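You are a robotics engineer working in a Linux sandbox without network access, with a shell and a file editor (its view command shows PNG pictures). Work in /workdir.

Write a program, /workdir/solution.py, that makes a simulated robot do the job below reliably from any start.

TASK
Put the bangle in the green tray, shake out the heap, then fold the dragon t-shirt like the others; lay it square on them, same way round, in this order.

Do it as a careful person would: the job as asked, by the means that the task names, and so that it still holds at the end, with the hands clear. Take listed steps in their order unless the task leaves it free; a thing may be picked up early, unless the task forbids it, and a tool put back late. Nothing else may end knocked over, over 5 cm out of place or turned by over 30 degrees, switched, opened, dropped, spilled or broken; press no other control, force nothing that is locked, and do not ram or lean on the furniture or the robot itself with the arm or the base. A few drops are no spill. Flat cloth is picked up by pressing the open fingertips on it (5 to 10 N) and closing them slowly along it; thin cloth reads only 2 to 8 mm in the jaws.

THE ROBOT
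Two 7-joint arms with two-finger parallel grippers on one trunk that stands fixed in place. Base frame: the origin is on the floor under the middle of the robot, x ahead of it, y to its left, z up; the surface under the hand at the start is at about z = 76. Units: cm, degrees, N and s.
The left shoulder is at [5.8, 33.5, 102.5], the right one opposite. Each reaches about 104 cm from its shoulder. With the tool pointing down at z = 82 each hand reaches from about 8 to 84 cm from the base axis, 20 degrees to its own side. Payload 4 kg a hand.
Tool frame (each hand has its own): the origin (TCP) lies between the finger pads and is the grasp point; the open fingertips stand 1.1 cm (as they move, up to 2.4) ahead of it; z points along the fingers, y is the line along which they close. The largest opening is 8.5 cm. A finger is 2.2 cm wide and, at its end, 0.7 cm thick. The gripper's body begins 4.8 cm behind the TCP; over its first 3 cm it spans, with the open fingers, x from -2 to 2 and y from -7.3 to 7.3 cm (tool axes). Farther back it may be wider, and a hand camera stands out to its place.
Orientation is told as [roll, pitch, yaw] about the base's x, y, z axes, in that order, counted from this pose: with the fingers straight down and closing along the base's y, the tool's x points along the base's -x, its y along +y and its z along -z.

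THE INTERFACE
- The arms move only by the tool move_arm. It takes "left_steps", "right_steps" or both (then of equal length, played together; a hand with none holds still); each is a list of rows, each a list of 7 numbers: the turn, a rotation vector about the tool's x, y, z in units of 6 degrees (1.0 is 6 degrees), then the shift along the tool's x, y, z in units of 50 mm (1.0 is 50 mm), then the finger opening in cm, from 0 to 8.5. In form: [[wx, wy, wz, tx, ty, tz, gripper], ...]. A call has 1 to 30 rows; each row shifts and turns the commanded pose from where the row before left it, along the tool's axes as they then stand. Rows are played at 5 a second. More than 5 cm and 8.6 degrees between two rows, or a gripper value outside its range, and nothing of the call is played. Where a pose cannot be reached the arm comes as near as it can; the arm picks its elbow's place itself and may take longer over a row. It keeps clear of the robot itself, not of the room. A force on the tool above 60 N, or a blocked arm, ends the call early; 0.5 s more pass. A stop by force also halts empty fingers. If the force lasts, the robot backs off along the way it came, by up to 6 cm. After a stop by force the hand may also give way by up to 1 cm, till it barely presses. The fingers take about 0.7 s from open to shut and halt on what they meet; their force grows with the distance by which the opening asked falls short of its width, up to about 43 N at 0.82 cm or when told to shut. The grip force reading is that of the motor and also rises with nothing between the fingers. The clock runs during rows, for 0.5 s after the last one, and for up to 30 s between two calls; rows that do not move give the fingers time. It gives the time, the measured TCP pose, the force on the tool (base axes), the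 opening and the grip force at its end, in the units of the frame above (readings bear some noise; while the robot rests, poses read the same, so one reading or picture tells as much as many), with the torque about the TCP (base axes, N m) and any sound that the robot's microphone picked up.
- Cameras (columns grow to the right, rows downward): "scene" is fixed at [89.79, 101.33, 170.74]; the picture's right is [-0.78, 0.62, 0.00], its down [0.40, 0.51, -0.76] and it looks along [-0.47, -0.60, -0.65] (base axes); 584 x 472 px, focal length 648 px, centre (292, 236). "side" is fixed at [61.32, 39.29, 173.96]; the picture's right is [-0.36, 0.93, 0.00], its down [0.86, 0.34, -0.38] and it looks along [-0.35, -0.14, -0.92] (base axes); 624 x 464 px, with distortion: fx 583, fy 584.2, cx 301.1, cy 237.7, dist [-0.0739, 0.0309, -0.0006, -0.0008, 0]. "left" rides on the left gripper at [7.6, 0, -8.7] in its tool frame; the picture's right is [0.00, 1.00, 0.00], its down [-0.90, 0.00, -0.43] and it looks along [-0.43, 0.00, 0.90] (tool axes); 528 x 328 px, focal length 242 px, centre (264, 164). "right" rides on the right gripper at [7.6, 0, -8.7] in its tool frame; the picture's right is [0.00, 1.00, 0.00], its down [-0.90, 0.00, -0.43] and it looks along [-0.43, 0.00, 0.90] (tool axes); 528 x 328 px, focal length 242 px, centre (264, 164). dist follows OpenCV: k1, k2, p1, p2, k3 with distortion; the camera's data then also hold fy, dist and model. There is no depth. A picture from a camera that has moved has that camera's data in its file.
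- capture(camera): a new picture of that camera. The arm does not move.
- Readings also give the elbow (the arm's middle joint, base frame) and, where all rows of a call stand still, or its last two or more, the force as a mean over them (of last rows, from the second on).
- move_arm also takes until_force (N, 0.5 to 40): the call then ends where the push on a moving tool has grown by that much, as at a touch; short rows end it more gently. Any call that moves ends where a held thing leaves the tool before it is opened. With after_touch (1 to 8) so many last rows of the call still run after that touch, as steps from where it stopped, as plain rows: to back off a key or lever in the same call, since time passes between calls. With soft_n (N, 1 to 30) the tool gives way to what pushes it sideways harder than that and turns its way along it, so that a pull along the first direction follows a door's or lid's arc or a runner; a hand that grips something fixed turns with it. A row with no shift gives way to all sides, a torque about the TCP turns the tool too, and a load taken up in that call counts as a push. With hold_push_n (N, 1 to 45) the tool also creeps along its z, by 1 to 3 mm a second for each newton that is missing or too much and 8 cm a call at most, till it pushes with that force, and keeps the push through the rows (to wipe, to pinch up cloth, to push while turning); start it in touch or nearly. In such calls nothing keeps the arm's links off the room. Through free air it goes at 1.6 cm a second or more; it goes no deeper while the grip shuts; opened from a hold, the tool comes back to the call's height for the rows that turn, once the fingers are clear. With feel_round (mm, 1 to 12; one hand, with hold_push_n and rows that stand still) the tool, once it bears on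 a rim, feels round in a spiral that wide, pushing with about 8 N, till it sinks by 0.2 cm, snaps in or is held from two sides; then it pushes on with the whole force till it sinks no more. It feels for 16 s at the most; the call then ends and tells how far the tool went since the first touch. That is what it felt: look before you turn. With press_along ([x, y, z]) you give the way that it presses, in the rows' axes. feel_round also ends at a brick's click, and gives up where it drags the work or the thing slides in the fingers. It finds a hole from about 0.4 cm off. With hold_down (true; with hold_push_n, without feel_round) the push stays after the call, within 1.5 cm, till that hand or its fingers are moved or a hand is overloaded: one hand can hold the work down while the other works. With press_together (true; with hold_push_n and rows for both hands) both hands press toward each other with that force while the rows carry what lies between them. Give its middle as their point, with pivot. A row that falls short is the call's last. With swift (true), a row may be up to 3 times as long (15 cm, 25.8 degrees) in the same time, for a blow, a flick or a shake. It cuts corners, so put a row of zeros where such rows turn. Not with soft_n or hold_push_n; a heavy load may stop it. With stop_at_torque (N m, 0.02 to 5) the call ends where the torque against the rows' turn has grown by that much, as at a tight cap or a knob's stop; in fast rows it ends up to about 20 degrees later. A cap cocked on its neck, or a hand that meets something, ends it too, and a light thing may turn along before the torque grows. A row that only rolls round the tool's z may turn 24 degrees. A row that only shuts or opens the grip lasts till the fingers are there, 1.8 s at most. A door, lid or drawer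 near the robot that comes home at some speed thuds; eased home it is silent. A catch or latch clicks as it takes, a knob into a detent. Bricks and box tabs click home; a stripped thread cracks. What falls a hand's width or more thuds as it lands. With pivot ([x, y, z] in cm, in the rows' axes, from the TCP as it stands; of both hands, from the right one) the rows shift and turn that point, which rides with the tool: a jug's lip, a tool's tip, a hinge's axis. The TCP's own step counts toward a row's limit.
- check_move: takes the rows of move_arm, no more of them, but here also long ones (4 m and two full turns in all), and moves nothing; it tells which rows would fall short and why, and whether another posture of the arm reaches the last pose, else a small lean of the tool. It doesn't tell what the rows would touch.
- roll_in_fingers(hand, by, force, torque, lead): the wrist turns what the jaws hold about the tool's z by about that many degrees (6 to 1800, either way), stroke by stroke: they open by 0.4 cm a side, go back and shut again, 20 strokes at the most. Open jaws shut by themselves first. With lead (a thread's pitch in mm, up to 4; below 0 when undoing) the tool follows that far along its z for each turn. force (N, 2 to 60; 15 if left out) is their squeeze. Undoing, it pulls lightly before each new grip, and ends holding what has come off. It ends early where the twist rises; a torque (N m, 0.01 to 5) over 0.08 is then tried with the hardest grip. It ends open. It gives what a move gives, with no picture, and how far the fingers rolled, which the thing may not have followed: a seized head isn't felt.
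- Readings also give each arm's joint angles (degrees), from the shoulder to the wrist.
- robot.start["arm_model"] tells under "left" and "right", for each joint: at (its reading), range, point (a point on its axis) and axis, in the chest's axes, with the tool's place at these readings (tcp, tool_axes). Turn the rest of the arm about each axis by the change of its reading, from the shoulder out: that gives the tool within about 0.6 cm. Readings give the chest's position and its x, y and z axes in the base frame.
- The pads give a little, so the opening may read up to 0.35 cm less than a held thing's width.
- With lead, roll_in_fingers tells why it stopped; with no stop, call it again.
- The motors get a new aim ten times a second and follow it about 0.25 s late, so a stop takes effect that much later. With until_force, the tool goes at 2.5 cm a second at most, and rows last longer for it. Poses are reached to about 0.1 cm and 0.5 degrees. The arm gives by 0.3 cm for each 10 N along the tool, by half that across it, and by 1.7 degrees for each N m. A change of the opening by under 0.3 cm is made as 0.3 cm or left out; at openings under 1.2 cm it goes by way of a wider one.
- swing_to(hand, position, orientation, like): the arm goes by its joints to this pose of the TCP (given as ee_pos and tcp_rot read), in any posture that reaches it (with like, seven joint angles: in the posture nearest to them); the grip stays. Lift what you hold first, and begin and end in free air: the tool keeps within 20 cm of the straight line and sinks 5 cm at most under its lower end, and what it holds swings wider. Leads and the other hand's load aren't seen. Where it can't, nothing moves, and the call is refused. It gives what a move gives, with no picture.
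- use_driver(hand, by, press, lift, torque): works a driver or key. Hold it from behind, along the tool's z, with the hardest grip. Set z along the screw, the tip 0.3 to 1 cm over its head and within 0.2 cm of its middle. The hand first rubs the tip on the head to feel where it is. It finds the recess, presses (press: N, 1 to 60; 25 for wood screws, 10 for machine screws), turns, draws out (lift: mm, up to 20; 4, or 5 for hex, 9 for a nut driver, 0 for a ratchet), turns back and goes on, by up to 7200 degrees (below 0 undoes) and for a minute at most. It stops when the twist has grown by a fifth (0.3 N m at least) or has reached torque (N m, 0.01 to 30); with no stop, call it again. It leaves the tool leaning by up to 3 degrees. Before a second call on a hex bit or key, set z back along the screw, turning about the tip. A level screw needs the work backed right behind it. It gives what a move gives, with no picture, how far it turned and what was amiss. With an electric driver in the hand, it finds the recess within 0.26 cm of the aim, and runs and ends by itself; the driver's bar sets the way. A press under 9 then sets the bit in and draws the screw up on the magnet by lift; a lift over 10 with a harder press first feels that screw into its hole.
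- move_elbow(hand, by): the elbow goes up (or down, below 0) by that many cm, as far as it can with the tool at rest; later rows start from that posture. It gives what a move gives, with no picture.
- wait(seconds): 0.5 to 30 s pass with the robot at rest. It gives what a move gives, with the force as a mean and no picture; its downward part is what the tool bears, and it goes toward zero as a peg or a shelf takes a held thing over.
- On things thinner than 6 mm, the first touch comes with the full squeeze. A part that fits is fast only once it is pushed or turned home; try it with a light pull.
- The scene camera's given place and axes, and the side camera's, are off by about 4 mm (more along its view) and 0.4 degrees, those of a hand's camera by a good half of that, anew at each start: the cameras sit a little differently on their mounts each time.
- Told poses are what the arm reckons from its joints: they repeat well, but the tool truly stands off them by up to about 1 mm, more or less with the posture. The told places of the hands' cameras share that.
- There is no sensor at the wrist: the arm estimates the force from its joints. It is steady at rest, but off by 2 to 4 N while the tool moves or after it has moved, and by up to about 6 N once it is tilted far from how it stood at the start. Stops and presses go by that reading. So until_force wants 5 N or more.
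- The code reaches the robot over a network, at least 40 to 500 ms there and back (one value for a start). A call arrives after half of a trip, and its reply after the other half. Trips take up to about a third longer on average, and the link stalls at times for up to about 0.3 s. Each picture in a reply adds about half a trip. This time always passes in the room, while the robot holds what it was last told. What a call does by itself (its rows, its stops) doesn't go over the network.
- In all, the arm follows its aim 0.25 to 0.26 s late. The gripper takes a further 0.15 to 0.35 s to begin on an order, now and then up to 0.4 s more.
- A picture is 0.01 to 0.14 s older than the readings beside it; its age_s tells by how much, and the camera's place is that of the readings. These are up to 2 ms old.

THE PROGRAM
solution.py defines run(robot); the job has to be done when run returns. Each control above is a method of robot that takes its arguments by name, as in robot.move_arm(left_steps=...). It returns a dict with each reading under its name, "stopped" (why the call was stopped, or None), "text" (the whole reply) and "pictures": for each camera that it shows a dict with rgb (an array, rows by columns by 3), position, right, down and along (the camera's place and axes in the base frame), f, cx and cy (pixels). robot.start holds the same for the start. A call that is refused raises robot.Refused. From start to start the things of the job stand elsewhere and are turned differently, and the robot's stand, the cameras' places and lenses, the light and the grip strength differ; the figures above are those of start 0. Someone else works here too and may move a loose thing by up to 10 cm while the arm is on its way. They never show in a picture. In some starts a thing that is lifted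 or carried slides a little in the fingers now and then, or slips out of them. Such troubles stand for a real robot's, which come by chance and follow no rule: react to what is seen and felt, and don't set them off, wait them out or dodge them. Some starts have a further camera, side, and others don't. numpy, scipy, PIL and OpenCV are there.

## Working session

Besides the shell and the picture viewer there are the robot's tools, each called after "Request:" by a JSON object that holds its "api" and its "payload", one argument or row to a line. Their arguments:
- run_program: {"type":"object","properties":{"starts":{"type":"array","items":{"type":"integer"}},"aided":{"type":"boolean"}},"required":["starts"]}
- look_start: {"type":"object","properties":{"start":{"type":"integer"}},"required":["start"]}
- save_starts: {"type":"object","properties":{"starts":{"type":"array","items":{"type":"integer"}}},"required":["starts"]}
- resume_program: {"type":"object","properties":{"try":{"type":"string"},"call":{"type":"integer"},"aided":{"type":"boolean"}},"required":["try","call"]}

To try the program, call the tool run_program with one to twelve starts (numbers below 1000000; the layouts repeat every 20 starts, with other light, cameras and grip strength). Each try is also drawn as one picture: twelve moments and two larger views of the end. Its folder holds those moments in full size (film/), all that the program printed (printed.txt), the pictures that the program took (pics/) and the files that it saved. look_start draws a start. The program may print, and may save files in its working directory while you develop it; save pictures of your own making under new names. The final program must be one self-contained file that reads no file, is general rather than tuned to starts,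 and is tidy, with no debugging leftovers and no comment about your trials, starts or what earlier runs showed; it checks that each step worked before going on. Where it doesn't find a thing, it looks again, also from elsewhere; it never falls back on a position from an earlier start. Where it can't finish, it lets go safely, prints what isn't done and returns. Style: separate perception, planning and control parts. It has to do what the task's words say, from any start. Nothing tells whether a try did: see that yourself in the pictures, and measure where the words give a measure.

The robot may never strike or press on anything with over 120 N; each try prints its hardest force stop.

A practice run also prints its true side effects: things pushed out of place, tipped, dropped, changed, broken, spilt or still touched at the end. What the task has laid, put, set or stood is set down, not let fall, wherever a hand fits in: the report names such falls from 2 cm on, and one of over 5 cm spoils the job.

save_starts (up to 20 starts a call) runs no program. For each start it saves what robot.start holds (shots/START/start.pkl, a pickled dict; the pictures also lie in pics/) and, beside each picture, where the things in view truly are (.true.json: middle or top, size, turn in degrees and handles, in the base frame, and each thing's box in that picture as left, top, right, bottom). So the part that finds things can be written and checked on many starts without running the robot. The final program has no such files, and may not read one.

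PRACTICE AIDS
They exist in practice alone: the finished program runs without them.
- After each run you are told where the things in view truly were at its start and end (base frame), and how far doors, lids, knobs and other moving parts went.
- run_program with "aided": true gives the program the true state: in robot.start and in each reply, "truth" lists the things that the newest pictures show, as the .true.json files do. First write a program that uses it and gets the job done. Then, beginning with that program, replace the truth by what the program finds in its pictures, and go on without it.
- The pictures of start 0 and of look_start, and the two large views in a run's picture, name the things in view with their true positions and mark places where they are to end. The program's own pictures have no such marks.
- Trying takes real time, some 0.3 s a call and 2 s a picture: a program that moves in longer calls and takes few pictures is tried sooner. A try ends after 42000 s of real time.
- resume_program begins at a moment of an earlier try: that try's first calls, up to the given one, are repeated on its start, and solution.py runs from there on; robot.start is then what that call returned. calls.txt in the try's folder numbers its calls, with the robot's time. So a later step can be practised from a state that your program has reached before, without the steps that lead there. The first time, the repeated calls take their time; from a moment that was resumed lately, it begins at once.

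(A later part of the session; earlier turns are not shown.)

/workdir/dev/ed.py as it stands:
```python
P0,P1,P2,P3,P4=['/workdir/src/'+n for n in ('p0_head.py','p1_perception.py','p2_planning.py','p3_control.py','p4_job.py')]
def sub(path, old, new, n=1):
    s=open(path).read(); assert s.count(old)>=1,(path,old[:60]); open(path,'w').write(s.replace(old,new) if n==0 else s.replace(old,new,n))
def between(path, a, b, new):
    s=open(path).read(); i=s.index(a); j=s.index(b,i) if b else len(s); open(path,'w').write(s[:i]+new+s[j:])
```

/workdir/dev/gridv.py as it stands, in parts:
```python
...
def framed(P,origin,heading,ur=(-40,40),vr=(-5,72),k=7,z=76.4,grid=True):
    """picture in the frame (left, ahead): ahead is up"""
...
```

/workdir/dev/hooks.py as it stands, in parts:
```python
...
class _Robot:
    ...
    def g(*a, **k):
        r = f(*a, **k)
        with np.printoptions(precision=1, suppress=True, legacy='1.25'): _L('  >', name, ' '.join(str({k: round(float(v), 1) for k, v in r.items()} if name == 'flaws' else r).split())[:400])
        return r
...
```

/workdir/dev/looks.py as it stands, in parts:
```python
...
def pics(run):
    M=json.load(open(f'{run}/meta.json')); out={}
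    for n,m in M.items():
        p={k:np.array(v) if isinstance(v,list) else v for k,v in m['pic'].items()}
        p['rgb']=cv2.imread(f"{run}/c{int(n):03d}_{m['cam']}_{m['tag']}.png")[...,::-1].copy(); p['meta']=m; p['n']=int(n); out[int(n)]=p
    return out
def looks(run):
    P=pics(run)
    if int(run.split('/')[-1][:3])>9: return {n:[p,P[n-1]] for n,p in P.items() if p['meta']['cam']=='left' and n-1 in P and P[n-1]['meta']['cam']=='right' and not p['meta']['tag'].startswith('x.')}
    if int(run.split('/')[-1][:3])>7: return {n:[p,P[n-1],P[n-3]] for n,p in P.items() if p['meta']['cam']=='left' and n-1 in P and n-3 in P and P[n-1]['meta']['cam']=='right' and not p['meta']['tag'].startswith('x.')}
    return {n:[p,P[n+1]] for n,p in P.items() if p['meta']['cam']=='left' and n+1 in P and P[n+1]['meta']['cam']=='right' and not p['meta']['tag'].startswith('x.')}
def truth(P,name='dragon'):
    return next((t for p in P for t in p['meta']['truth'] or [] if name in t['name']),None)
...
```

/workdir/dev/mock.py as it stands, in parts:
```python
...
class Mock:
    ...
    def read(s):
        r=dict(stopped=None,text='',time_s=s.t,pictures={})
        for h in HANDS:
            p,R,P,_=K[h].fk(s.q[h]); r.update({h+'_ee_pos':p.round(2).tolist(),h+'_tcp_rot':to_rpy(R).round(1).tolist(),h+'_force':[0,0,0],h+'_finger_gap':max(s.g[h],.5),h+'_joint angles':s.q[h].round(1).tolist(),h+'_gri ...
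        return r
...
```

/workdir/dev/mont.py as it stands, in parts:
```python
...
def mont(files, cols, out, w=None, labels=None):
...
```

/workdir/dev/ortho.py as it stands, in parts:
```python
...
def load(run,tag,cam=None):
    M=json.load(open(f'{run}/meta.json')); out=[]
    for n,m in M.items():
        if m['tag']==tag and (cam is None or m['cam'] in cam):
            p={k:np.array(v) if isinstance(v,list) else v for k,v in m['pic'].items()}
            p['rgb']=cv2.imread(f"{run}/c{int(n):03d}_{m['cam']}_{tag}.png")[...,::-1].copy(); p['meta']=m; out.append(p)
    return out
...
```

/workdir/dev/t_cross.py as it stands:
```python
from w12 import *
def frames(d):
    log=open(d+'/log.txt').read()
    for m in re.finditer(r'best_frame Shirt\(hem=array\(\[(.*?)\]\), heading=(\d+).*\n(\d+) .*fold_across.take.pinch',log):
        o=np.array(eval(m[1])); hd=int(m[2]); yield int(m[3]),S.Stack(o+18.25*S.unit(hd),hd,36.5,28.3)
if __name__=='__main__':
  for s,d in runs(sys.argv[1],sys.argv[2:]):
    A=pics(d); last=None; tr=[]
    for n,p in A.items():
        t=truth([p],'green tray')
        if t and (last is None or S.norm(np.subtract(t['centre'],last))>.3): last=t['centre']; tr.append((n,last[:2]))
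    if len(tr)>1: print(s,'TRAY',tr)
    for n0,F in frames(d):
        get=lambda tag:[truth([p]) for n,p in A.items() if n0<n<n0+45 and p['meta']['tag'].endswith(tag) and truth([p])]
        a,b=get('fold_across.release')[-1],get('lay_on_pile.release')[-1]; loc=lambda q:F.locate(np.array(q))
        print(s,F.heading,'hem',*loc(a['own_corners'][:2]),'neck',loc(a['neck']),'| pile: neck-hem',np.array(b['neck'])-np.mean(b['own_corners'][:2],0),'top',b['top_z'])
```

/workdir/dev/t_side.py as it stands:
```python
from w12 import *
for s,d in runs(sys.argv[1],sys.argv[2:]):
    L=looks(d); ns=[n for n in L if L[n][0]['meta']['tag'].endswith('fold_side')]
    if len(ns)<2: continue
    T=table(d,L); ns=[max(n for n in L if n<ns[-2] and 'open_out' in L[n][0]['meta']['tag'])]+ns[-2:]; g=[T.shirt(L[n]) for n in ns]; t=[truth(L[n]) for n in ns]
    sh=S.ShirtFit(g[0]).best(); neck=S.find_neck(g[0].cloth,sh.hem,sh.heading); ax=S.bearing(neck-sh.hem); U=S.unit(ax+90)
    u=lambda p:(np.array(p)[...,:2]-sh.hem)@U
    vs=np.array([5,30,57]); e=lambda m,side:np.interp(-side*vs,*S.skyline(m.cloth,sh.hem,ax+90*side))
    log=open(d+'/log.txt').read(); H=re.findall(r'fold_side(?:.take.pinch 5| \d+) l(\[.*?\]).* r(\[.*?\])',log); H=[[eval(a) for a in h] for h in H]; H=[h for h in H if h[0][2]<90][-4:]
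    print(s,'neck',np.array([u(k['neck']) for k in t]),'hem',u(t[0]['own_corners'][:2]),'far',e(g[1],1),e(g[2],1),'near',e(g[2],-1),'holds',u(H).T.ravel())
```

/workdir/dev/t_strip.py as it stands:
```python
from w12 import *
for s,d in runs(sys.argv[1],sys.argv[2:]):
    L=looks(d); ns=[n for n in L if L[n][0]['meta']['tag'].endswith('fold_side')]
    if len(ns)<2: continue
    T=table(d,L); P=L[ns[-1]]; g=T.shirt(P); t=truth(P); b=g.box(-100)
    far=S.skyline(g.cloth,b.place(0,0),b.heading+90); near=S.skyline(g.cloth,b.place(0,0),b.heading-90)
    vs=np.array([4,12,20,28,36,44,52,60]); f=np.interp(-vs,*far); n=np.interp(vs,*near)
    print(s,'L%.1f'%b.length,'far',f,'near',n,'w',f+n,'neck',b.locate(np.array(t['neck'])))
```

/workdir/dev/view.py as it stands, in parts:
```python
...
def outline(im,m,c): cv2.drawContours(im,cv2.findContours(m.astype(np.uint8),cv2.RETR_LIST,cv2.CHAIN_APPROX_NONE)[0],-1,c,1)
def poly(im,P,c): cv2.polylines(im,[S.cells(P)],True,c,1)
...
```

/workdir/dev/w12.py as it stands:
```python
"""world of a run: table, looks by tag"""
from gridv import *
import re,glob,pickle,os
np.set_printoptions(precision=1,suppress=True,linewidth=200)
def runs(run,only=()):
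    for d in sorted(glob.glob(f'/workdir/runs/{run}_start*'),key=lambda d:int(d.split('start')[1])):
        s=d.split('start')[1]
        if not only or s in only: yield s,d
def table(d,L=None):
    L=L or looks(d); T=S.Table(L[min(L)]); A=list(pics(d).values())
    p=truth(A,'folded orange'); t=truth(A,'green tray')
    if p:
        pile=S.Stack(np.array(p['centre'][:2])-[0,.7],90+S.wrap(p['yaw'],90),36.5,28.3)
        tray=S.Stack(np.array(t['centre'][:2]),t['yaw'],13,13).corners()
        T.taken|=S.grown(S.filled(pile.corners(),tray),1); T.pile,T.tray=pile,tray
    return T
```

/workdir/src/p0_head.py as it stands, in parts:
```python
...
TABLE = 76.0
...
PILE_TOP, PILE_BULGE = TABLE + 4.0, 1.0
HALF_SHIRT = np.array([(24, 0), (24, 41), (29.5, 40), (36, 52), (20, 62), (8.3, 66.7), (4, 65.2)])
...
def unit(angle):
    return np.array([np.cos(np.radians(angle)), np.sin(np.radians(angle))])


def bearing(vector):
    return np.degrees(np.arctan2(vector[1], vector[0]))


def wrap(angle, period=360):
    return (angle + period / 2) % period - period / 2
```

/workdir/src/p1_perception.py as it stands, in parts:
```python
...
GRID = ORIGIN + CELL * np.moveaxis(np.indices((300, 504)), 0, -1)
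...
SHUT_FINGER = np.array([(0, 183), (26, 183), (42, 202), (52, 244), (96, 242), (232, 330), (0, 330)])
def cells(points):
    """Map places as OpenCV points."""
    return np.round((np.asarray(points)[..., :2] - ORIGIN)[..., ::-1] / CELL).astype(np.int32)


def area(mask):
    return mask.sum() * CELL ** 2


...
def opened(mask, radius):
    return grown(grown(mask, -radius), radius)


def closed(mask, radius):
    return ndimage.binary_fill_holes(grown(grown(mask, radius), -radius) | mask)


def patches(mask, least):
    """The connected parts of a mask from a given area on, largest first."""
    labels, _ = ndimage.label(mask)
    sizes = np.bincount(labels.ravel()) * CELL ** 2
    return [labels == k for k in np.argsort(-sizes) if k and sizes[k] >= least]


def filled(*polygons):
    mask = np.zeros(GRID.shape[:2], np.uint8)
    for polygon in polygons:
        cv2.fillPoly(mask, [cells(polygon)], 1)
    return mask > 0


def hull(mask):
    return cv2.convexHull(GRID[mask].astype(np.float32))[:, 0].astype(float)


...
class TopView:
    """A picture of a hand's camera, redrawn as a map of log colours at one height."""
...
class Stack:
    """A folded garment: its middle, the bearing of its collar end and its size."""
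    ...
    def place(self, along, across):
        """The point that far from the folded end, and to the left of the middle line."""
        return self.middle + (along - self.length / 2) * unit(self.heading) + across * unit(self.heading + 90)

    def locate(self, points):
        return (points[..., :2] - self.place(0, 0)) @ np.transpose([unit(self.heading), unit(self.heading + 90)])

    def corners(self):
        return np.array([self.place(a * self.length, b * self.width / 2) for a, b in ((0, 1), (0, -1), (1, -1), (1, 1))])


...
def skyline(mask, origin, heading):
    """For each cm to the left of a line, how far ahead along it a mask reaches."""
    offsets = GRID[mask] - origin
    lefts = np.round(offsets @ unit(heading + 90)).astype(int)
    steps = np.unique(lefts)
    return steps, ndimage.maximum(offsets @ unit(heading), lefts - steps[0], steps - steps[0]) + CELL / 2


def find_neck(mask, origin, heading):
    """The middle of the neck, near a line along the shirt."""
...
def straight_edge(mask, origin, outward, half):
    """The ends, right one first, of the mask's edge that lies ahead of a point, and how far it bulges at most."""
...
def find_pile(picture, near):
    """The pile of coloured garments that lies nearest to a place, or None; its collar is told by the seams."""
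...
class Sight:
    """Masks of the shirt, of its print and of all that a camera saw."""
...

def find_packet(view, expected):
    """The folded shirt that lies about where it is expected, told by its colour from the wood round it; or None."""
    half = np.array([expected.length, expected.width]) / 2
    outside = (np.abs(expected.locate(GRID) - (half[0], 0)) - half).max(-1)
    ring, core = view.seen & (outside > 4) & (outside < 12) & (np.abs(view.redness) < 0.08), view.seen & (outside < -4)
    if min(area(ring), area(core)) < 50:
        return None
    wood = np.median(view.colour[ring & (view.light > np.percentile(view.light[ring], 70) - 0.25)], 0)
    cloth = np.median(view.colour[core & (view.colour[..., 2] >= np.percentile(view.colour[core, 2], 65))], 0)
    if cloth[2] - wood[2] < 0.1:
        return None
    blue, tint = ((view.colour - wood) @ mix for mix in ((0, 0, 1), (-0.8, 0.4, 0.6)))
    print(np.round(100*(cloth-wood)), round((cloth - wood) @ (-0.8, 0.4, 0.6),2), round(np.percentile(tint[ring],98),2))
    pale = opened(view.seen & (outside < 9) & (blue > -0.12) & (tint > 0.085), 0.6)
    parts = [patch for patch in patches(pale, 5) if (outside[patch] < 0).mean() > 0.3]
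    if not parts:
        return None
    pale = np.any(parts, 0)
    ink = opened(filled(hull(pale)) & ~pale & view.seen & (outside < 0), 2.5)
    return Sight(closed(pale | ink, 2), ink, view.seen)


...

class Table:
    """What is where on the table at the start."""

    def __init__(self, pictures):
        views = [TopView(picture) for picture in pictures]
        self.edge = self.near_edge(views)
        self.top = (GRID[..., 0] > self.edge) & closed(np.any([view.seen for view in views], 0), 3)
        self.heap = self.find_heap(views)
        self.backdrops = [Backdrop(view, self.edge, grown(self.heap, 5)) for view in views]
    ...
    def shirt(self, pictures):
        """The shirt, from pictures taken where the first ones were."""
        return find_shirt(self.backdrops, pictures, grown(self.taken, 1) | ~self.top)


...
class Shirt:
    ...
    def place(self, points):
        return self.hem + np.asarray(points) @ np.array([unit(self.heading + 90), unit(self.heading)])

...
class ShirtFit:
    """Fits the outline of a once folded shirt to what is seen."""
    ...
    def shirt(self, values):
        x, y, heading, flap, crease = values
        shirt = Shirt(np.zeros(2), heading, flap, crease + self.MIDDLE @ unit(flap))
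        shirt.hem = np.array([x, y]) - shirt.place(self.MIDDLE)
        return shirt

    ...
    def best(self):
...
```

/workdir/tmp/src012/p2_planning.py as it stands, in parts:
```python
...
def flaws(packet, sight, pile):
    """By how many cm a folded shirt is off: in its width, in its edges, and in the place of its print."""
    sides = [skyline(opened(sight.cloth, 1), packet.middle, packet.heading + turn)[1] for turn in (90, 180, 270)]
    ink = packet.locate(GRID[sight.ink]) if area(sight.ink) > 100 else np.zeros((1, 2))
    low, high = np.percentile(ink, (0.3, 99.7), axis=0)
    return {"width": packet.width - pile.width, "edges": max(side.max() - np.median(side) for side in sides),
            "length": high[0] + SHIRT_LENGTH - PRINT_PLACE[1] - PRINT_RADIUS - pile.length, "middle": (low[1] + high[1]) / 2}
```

View /workdir/tmp/m.png

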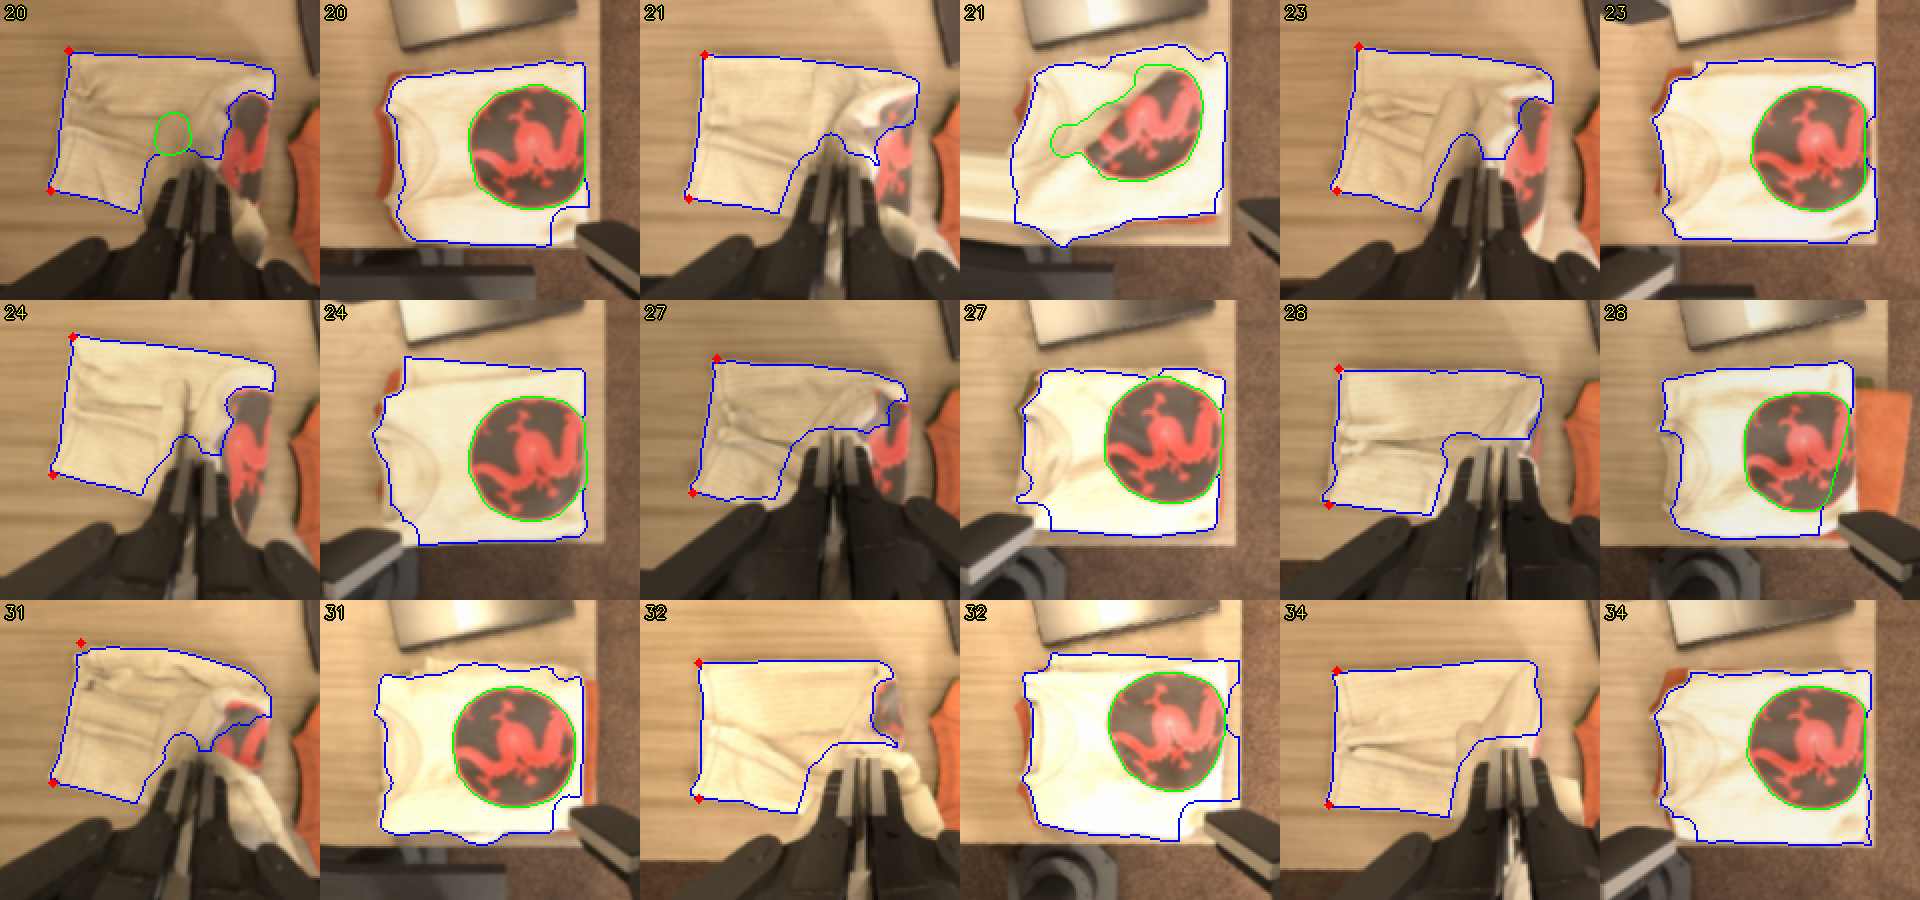

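```bash
cd /workdir/dev && python3 - <<'E'
from ed import *
between(P1,"def find_packet(","class Table:",'''def paler(colour, wood, least):
    """Where log colours are paler than at the places that show wood."""
    change = colour - np.median(colour[wood], 0)
    return (change[..., 2] > least[0]) & (change @ (-0.8, 0.4, 0.6) > least[1])


def wood_round(view, stack):
    ring = view.seen & (np.abs(stack.outside(GRID) - 8) < 4) & (np.abs(view.redness) < 0.08)
    return ring & (view.light > np.percentile(view.light[view.seen], 60) - 0.3)


def cloth_at(mask, stack):
    """The parts of a mask that lie largely within a stack's outline."""
    outside = stack.outside(GRID)
    return np.any([~mask & mask] + [patch for patch in patches(opened(mask & (outside < 9), 0.6), 5) if (outside[patch] < 0).mean() > 0.3], 0)


def find_on_pile(before, after, pile):
    """The shirt on the pile, from pictures taken at one place before and after it was laid there; or None."""
    before, view = (TopView(picture, PILE_TOP + 1.3) for picture in (before, after))
    wood = wood_round(view, pile)
    pale = cloth_at(view.seen & paler(view.colour, wood, (-0.15, 0.04)) & paler(view.colour - before.colour, wood, (0.1, -1)), pile)
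    if area(pale) < 200:
        return None
    ink = opened(filled(hull(pale)) & view.seen & (view.colour[..., 1] < np.median(view.colour[pale, 1]) - 0.4), 1)
    return Sight(closed(pale | ink, 2), ink, view.seen)


def find_hem(picture, lower):
    """The corners of the hem, left one first, seen by a hand that holds the upper part up over the `lower` one; or None."""
    view = TopView(picture, TABLE + 0.8, SHUT_FINGER)
    cloth = closed(cloth_at(view.seen & paler(view.colour, wood_round(view, lower), (0, 0.08)), lower), 2)
    if area(cloth) < 250:
        return None
    ends, _ = straight_edge(cloth, GRID[cloth].mean(0), lower.heading, 8)
    left = bearing(ends[1] - ends[0])
    offsets = GRID[cloth] - ends.mean(0)
    reach = np.percentile(offsets[offsets @ unit(left - 90) > -7] @ unit(left), (99, 1))
    return ends.mean(0) + np.outer(reach, unit(left)) if -9 < reach[0] - reach[1] - lower.width < 5 else None


''')
sub(P1,'''    def corners(self):''','''    def outside(self, points):
        """How far points lie outside its outline."""
        return (np.abs(self.locate(points) - (self.length / 2, 0)) - (self.length / 2, self.width / 2)).max(-1)

    def corners(self):''')
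E
cat > t_pale.py <<'E'
from w12 import *
from t_cross import frames
ims=[];lab=[]
def show(p,F,z,draw):
    v=S.TopView(p,z); im=np.ascontiguousarray((np.exp(v.colour)-8).clip(0,255).astype(np.uint8)[...,::-1]); draw(im)
    i,j=S.cells(F.middle)[::-1]; ims.append(up(np.pad(im,((80,80),(80,80),(0,0)))[i+15:i+145,j+5:j+155]))
for s,d in runs(sys.argv[1],sys.argv[2:]):
        A=pics(d)
        for n0,F in frames(d):
            p=next((p for n,p in A.items() if n>n0 and p['meta']['cam']=='right'),None); F=S.Stack(F.place(15,0),F.heading,30,28)
            h=S.find_hem(p,F) if p else None
            if h is not None: print(s,'hem',*F.locate(h),'mid',F.locate(h.mean(0)),'edge turn %.0f'%S.wrap(S.bearing(h[0]-h[1])-90-F.heading))
            if p and os.environ.get('HEM'): show(p,F,76.8,lambda im:[dot(im,c,(0,0,255)) for c in (h if h is not None else [])]); lab.append(s)
        for n,p in A.items():
            if p['meta']['cam']=='right' and p['position'][1]<-20 and p['position'][2]>115 and not p['meta']['tag'].startswith('x.'):
                if 'measure_pile' in p['meta']['tag']: before=p; continue
                pile=S.find_pile(before,np.array(before['position'][:2])); g=S.find_on_pile(before,p,pile)
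                def draw(im):
                    poly(im,pile.corners(),(0,0,0))
                    if g: outline(im,g.cloth,(255,0,0)); outline(im,g.ink,(0,255,0))
                show(p,pile,81.3,draw); lab.append(f'{s}:{n}')
                if g and hasattr(S,'misplacement'): print(s,n,{k:round(float(v),1) for k,v in S.flaws(g,pile).items()},S.misplacement(g,pile))
mont(ims,5,'/workdir/tmp/m.png',380,lab)
E
python3 t_pale.py 012
```

```text
20 hem [32.3  8.8] [ 31.7 -14.7] mid [32. -3.] edge turn -1
21 hem [32.6  9.7] [ 32.  -14.5] mid [32.3 -2.4] edge turn -1
23 hem [31.6  8.6] [ 30.1 -15.5] mid [30.9 -3.5] edge turn -4
24 hem [32.1  6.1] [ 31.4 -17.3] mid [31.8 -5.6] edge turn -2
27 hem [32.1  8.6] [ 30.  -13.9] mid [31.  -2.7] edge turn -6
28 hem [33.3  9.5] [ 32.  -12.9] mid [32.6 -1.7] edge turn -3
31 hem [32.  8.] [ 30.4 -15.6] mid [31.2 -3.8] edge turn -4
32 hem [31.2  8.8] [ 32.  -13.9] mid [31.6 -2.6] edge turn 2
34 hem [33.5  9.1] [ 31.6 -13.5] mid [32.5 -2.2] edge turn -5
```

View /workdir/tmp/m.png

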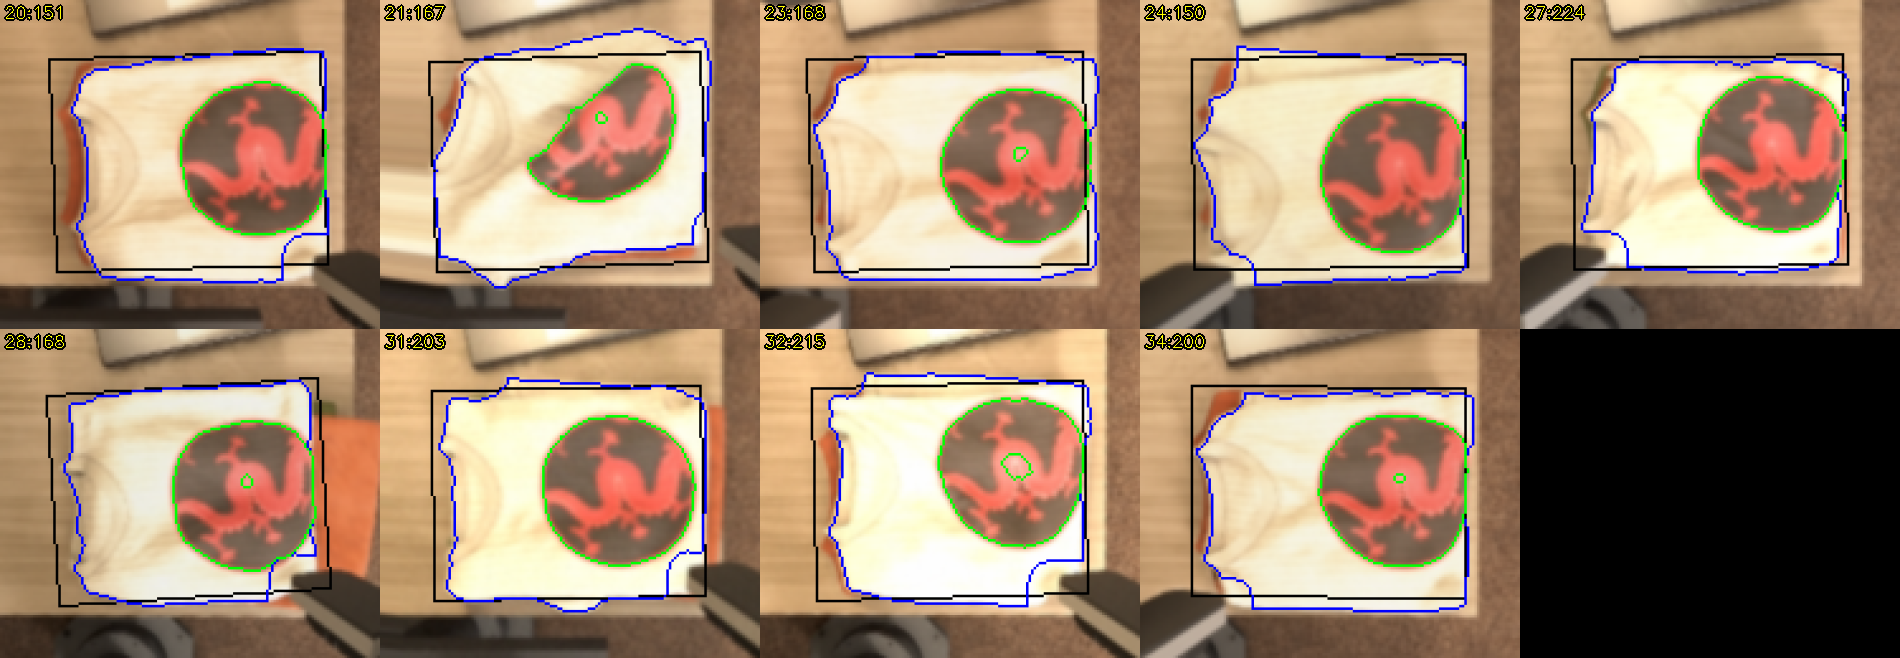

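```bash
cd /workdir/dev && cat > t_neck.py <<'E'
from w12 import *
import pickle
f='/workdir/tmp/necks.pkl'
if not os.path.exists(f):
    C=[]
    for run in ('011','012'):
        for s,d in runs(run):
            L=looks(d); T=None
            for n,P in L.items():
                t=truth(P)
                if t and t['lies_open']>0.85 and 'open_out' in P[0]['meta']['tag']:
                    T=T or table(d,L); g=T.shirt(P); sh=S.ShirtFit(g).best()
                    if not sh.face_up and sh.misfit<.08: C.append((f'{s}:{n}',g.cloth,sh.hem,sh.heading,t))
    pickle.dump(C,open(f,'wb'))
def neck(mask,origin,heading,W,trend):
    lefts, reach = (values[2:-2] for values in S.skyline(mask, origin, heading)); fits=[]
    for middle in np.arange(-6, 6.1, 0.25):
        near = np.abs(lefts - middle) < W
        rest = reach[near] - np.interp(np.abs(lefts[near] - middle), *S.HALF_SHIRT[:2:-1].T)
        rest=rest-np.polyval(np.polyfit(lefts[near],rest,trend),lefts[near])
        fits.append((np.abs(rest).mean(), middle))
    return min(fits)[1]
E=[]
for name,m,hem,hd,t in pickle.load(open(f,'rb')):
    u=(np.array(t['neck'][:2])-hem)@S.unit(hd+90); e=[neck(m,hem,hd,W,k)-u for W,k in ((18,0),(18,1),(14,1),(12,1),(11,1),(11,0))]; E.append(e); print(name,round(u,1),np.array(e))
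print(np.mean(E,0),np.std(E,0))
E
python3 t_neck.py
```

```text
0:80 -0.3 [0.8 0.8 0.8 0.8 0.3 0.3]
1:141 0.3 [0.9 3.4 2.7 1.7 0.9 0.4]
3:111 -3.8 [3.8 3.  3.  3.  4.  3.8]
3:116 -3.5 [3.5 2.8 3.  2.8 3.8 3.5]
3:121 -3.3 [3.3 2.8 3.1 2.8 2.8 2.8]
5:141 -2.1 [2.1 2.1 2.1 2.3 3.1 3.1]
6:119 -0.2 [ 0.7 -0.   1.2  0.2  0.2  0.2]
8:81 -1.8 [ 0.6  0.1 -0.2  0.1 -0.2 -0.2]
14:132 -1.4 [ 0.1 -0.4 -0.4 -0.4 -0.6 -0.6]
14:183 -0.2 [-0.5  1.5  1.5  0.2  0.2  0.2]
18:81 -0.5 [-0.  -0.8 -0.8 -0.8 -0.5 -0.5]
18:126 -0.2 [ 1.7 -0.6 -0.6 -0.8  0.2  0.2]
18:192 -0.4 [ 1.2  0.4 -0.3 -0.6  0.4  0.4]
19:118 -0.1 [2.3 2.8 2.8 2.6 2.1 4.1]
20:80 -0.0 [-0.5  0.3 -0.2 -0.2  0.   0. ]
21:96 0.5 [-0.3  0.7  0.7  0.5  0.5  0.5]
23:98 0.0 [ 1.2 -0.3 -0.3  1.  -0.   0.5]
24:79 -0.8 [1.  2.5 2.3 1.8 1.8 1.8]
27:94 -1.0 [ 1.5 -5.  -4.8 -5.  -4.8  3. ]
27:124 -1.9 [ 2.1 -0.4 -0.4  0.9  0.9  0.9]
27:154 -1.9 [2.9 3.7 3.7 3.7 3.9 3.9]
28:96 -0.7 [2.4 1.9 1.7 0.7 0.7 0.7]
31:132 0.1 [1.4 1.9 1.9 1.7 1.4 1.9]
32:142 0.8 [1.5 2.2 3.  4.2 4.2 4.2]
34:130 -0.2 [0.7 1.4 1.2 1.2 0.2 0.2]
37:102 -2.2 [4.9 2.2 5.4 5.4 5.2 5.4]
37:153 -1.1 [0.6 2.1 1.8 1.8 1.6 3.1]
[1.5 1.2 1.3 1.2 1.2 1.6] [1.3 1.8 1.9 2.  2.  1.7]
```

```bash
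cd /workdir/dev && cat > t_neck2.py <<'E'
from w12 import *
ims=[];lab=[]
for name,m,hem,hd,t in pickle.load(open('/workdir/tmp/necks.pkl','rb')):
    if name not in ('3:111','5:141','19:118','24:79','27:154','28:96','31:132','32:142','37:102','20:80','23:98','34:130'): continue
    s,n=name.split(':'); P=looks(f'/workdir/runs/01{1+(int(s)>19)}_start{s}')[int(n)]
    im,to=framed(P,hem,hd,(-38,38),(36,72),7,grid=False); loc=lambda p:((np.array(p[:2])-hem)@S.unit(hd+90),(np.array(p[:2])-hem)@S.unit(hd))
    for p,c in ((t['neck'],(255,0,255)),(S.find_neck(m,hem,hd),(255,0,0))): cv2.circle(im,tuple(map(int,to(loc(p)))),3,c,-1)
    for l,r in zip(*S.skyline(m,hem,hd)): cv2.circle(im,tuple(map(int,to((l,r)))),1,(0,150,0),-1)
    ims.append(im); lab.append(name)
mont(ims,3,'/workdir/tmp/m.png',532,lab)
E
python3 t_neck2.py
```

```text
(no output)
```

View /workdir/tmp/m.png

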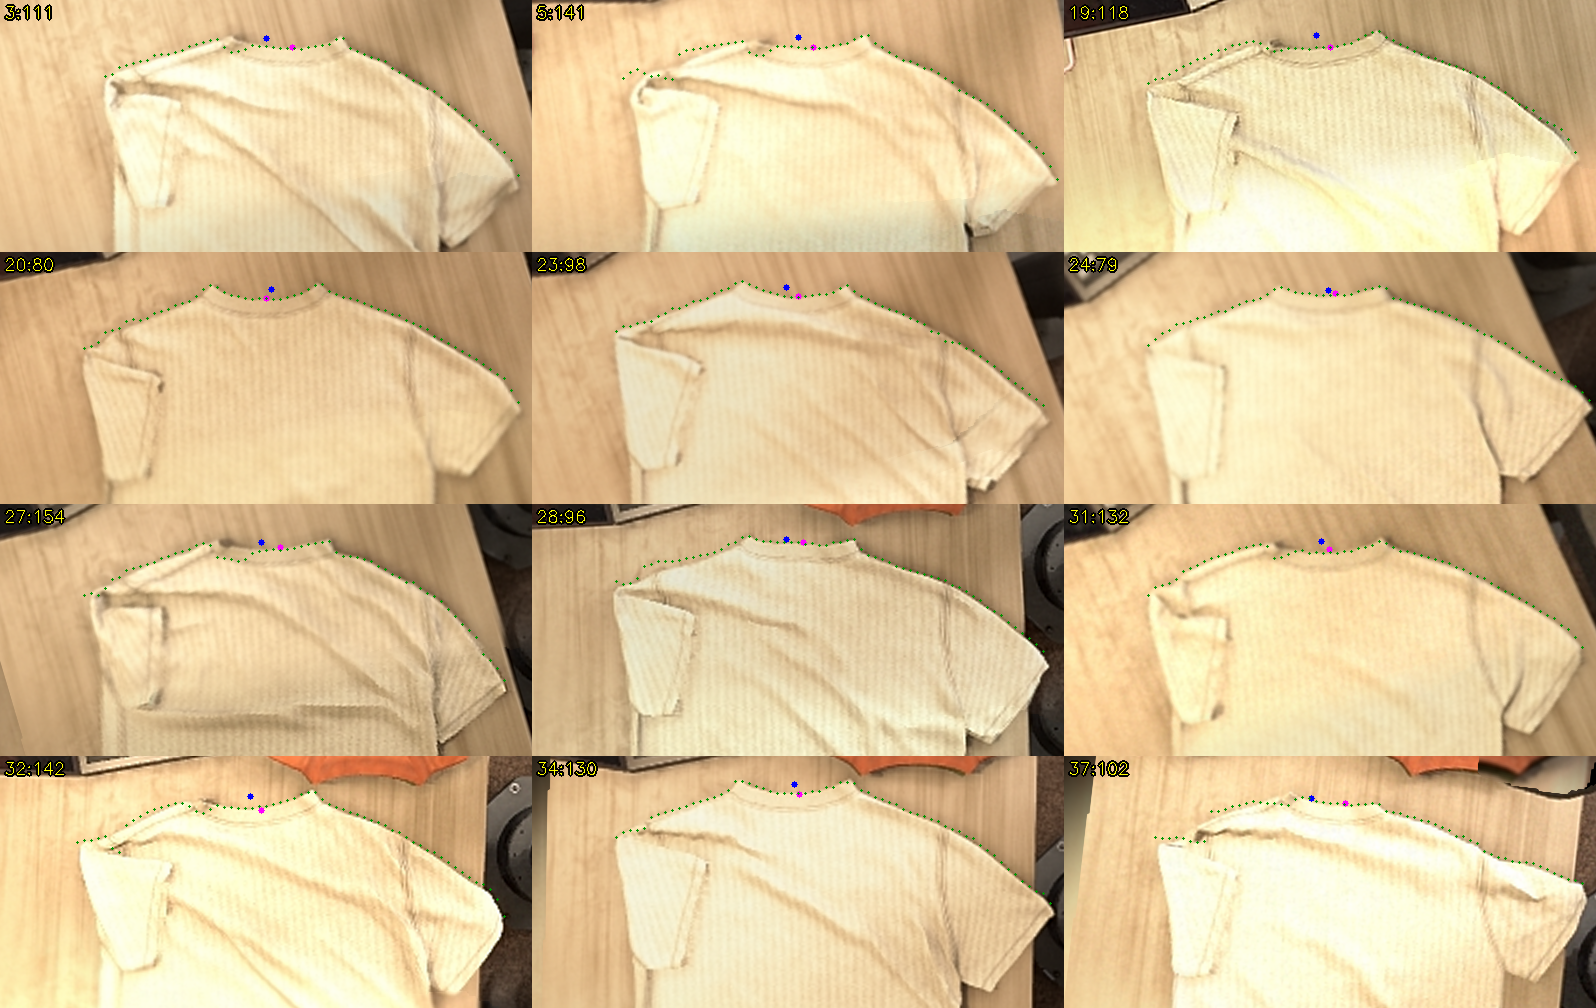

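```bash
cd /workdir/dev && python3 - <<'E'
s=open('t_neck.py').read()
s=s[:s.index('def neck')]+'''
def neck(mask,origin,heading,W,hi,prof):
    lefts, reach = (values[2:-2] for values in S.skyline(mask, origin, heading)); fits=[]
    for middle in np.arange(-5, 5.1, 0.25):
        x=np.arange(-W,hi); 
        rest = np.interp(middle+x,lefts,reach) - np.interp(np.abs(x), *prof)
        rest=rest-np.polyval(np.polyfit(x,rest,1),x)
        fits.append((np.abs(rest).mean(), middle))
    return min(fits)[1]
E=[]; A=S.HALF_SHIRT[:2:-1].T; B=((2,7.7,20),(-1.7,0,-5.5))
for name,m,hem,hd,t in pickle.load(open(f,'rb')):
    u=(np.array(t['neck'][:2])-hem)@S.unit(hd+90); e=[neck(m,hem,hd,*k)-u for k in ((14,1,A),(14,1,B),(16,1,B),(13,-1,B),(14,4,B))]; E.append(e); print(name,round(u,1),np.array(e),end=' | ')
print('\\n',np.mean(E,0),np.std(E,0))
'''
open('t_neck.py','w').write(s)
E
python3 t_neck.py
```

```text
0:80 -0.3 [1.8 0.6 0.6 0.6 0.6] | 1:141 0.3 [1.9 0.2 0.2 0.2 0.9] | 3:111 -3.8 [2.  1.3 1.  1.3 1.3] | 3:116 -3.5 [1.8 1.  1.  1.  1. ] | 3:121 -3.3 [1.8 0.8 0.8 0.8 0.8] | 5:141 -2.1 [1.6 0.6 0.6 0.3 0.6] | 6:119 -0.2 [1.5 0.7 0.7 0.5 0.7] | 8:81 -1.8 [1.3 0.3 0.3 0.3 0.3] | 14:132 -1.4 [1.4 0.4 0.4 0.4 0.9] | 14:183 -0.2 [1.7 0.5 0.5 0.7 0.5] | 18:81 -0.5 [-3.5 -4.  -4.3 -4.5 -4.3] | 18:126 -0.2 [1.9 0.9 1.2 1.2 0.9] | 18:192 -0.4 [ 1.2 -0.1  0.2 -0.1 -0.1] | 19:118 -0.1 [2.6 1.6 1.3 1.3 1.6] | 20:80 -0.0 [ 1.3  0.3  0.3  0.3 -0.2] | 21:96 0.5 [1.7 0.7 0.7 0.2 0.7] | 23:98 0.0 [1.7 0.7 0.7 0.5 0.7] | 24:79 -0.8 [2.5 1.5 1.5 1.5 1.5] | 27:94 -1.0 [5.2 4.2 5.2 3.5 3.7] | 27:124 -1.9 [2.4 1.4 1.4 1.4 1.4] | 27:154 -1.9 [3.2 1.4 1.4 1.4 1.4] | 28:96 -0.7 [1.9 0.9 1.2 1.2 0.9] | 31:132 0.1 [1.2 0.2 0.2 0.4 0.2] | 32:142 0.8 [2.  1.  1.  0.7 1. ] | 34:130 -0.2 [1.9 0.9 0.9 0.7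 0.9] | 37:102 -2.2 [3.4 2.9 2.7 3.9 2.4] | 37:153 -1.1 [1.6 0.3 0.3 0.6 0.8] | 
 [1.8 0.8 0.8 0.7 0.8] [1.3 1.3 1.4 1.4 1.2]
```

```bash
cd /workdir/dev && python3 t_side.py 012; python3 t_strip.py 012; grep -h "far_crease\|near_crease" ../runs/012_start2[034]/log.txt | cut -c1-120
```

```text
20 neck [0.7 1.7 0.7] hem [-23.4  20.3] far [12.5 14.2 14.5] [11.5 13.7 13.7] near [12.9 13.3 14.1] holds [ 19.    5.  -21.7  -4.9  25.6   2.2 -32.5   4. ]
21 neck [0.  1.3 0.4] hem [-22.6  19.8] far [13.  14.1 14.7] [11.5 13.3 13.8] near [13.  13.4 13.4] holds [ 20.    3.5 -21.7  -4.9  25.    2.5 -32.5   4.8]
23 neck [-1.7 -0.3 -0.8] hem [-23.8  20.6] far [12.5 14.4 14.8] [11.  13.7 14.5] near [12.8 13.8 12.6] holds [ 20.2   3.3 -22.6  -3.5  22.7   5.3 -33.6   5.9]
24 neck [-1.   0.2 -1.1] hem [-23.1  15.9] far [12.6 14.6 15.3] [11.6 13.9 14.1] near [11.6 12.  12.3] holds [ 18.4   5.  -21.6  -4.6  24.6   3.3 -29.9   3.2]
27 neck [-2.7 -2.1 -2.3] hem [-21.1  20.2] far [13.  13.9 13.6] [11.5 13.4 13.5] near [10.7 11.7 13.2] holds [ 21.    0.9 -20.4  -3.7  23.    3.3 -30.5   3. ]
28 neck [-2.4 -1.9 -2.9] hem [-23.2  20.4] far [11.5 13.2 13.6] [10.5 12.2 12.6] near [12.1 12.5 12.8] holds [ 21.1   1.6 -21.7  -3.8  22.4   2.3 -29.1   1.4]
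31 neck [-1.1  0.4 -0.2] hem [-23.8  16.9] far [12.7 14.5 14.7] [11.8 14.3 13.8] near [11.5 13.1 13.4] holds [ 18.1   5.8 -21.2  -3.8  23.6   4.4 -33.4   6.4]
32 neck [-1.4 -1.1 -1.8] hem [-22.1  20.7] far [11.9 12.5 10.6] [10.6 11.8 10.3] near [12.2 14.3 14.2] holds [ 22.    1.  -21.1  -1.9  22.2   2.5 -29.1  -1.1]
34 neck [-0.7 -0.1 -1.3] hem [-23.5  20.8] far [10.2 13.3 13. ] [ 8.9 12.3 12.3] near [14.1 13.7 13.7] holds [ 21.5   2.2 -22.2  -5.8  22.8   2.5 -30.    1.3]
20 L66.9 far [11.4 12.8 13.5 14.1 14.  13.9 13.8 13.5] near [12.6 12.5 12.7 13.1 13.5 13.2 14.1 13.7] w [24.  25.2 26.3 27.2 27.4 27.1 27.9 27.3] neck [65.8  0.7]
21 L67.8 far [11.7 12.5 12.6 13.2 13.5 13.6 13.8 13.6] near [12.5 12.7 13.2 13.5 13.4 13.1 13.7 13.9] w [24.2 25.2 25.7 26.7 26.9 26.7 27.4 27.4] neck [66.3 -0.1]
23 L67.2 far [11.4 12.5 13.3 13.6 13.7 13.8 13.8 13.8] near [12.3 13.  13.6 13.9 12.9 13.1 13.5 12.7] w [23.6 25.4 26.9 27.4 26.6 26.9 27.3 26.5] neck [65.9 -2. ]
24 L67.0 far [11.8 12.6 13.3 13.4 13.7 13.5 13.4 13.2] near [11.5 12.2 12.2 11.9 12.8 13.3 13.7 12.7] w [23.4 24.8 25.5 25.3 26.5 26.8 27.1 25.8] neck [66.6 -2.2]
27 L65.5 far [10.9 12.1 12.6 12.8 13.3 13.5 13.5 12.6] near [11.3 11.8 12.3 12.2 11.9 12.1 13.2 13.5] w [22.3 24.  24.9 25.  25.2 25.7 26.7 26.1] neck [65.7 -2.6]
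28 L67.3 far [11.  12.  12.3 12.6 12.9 12.5 12.5 12.1] near [11.4 11.7 11.7 12.1 12.5 12.5 13.2 13.2] w [22.3 23.7 24.  24.7 25.3 25.  25.7 25.3] neck [67.  -3.2]
31 L66.0 far [10.9 12.  13.2 13.6 13.7 13.7 13.4 13.4] near [12.4 13.2 13.7 13.6 13.3 13.1 13.5 13.8] w [23.3 25.3 26.9 27.2 27.  26.8 26.9 27.2] neck [65.9 -0.6]
32 L65.9 far [11.4 12.3 12.8 13.  13.3 12.8 12.4 11.6] near [11.4 12.1 12.9 13.  13.1 12.6 12.7 12.8] w [22.7 24.4 25.7 26.1 26.4 25.4 25.1 24.4] neck [64.9 -0.1]
34 L68.3 far [10.9 11.5 12.4 13.3 13.5 13.  12.9 12.2] near [12.5 12.6 12.7 12.8 12.3 12.4 13.1 13.2] w [23.4 24.1 25.1 26.1 25.7 25.4 26.1 25.4] neck [67.1 -1.3]
  > far_crease [[ 89.9 53.7] [ 72.2 -10.7]]
  > far_crease [[ 89.9 53.7] [ 72.2 -10.7]]
  > near_crease [[64.5 60.7] [44.3 -3. ]]
  > far_crease [[ 92. 44. ] [ 72.3 -20.1]]
  > far_crease [[ 92. 44. ] [ 72.3 -20.1]]
  > near_crease [[ 67. 51.6] [ 45. -11.8]]
  > far_crease [[ 97. 46. ] [ 71.2 -15.5]]
  > far_crease [[ 97. 46. ] [ 71.2 -15.5]]
  > near_crease [[73.1 56. ] [45.5 -4.7]]
```

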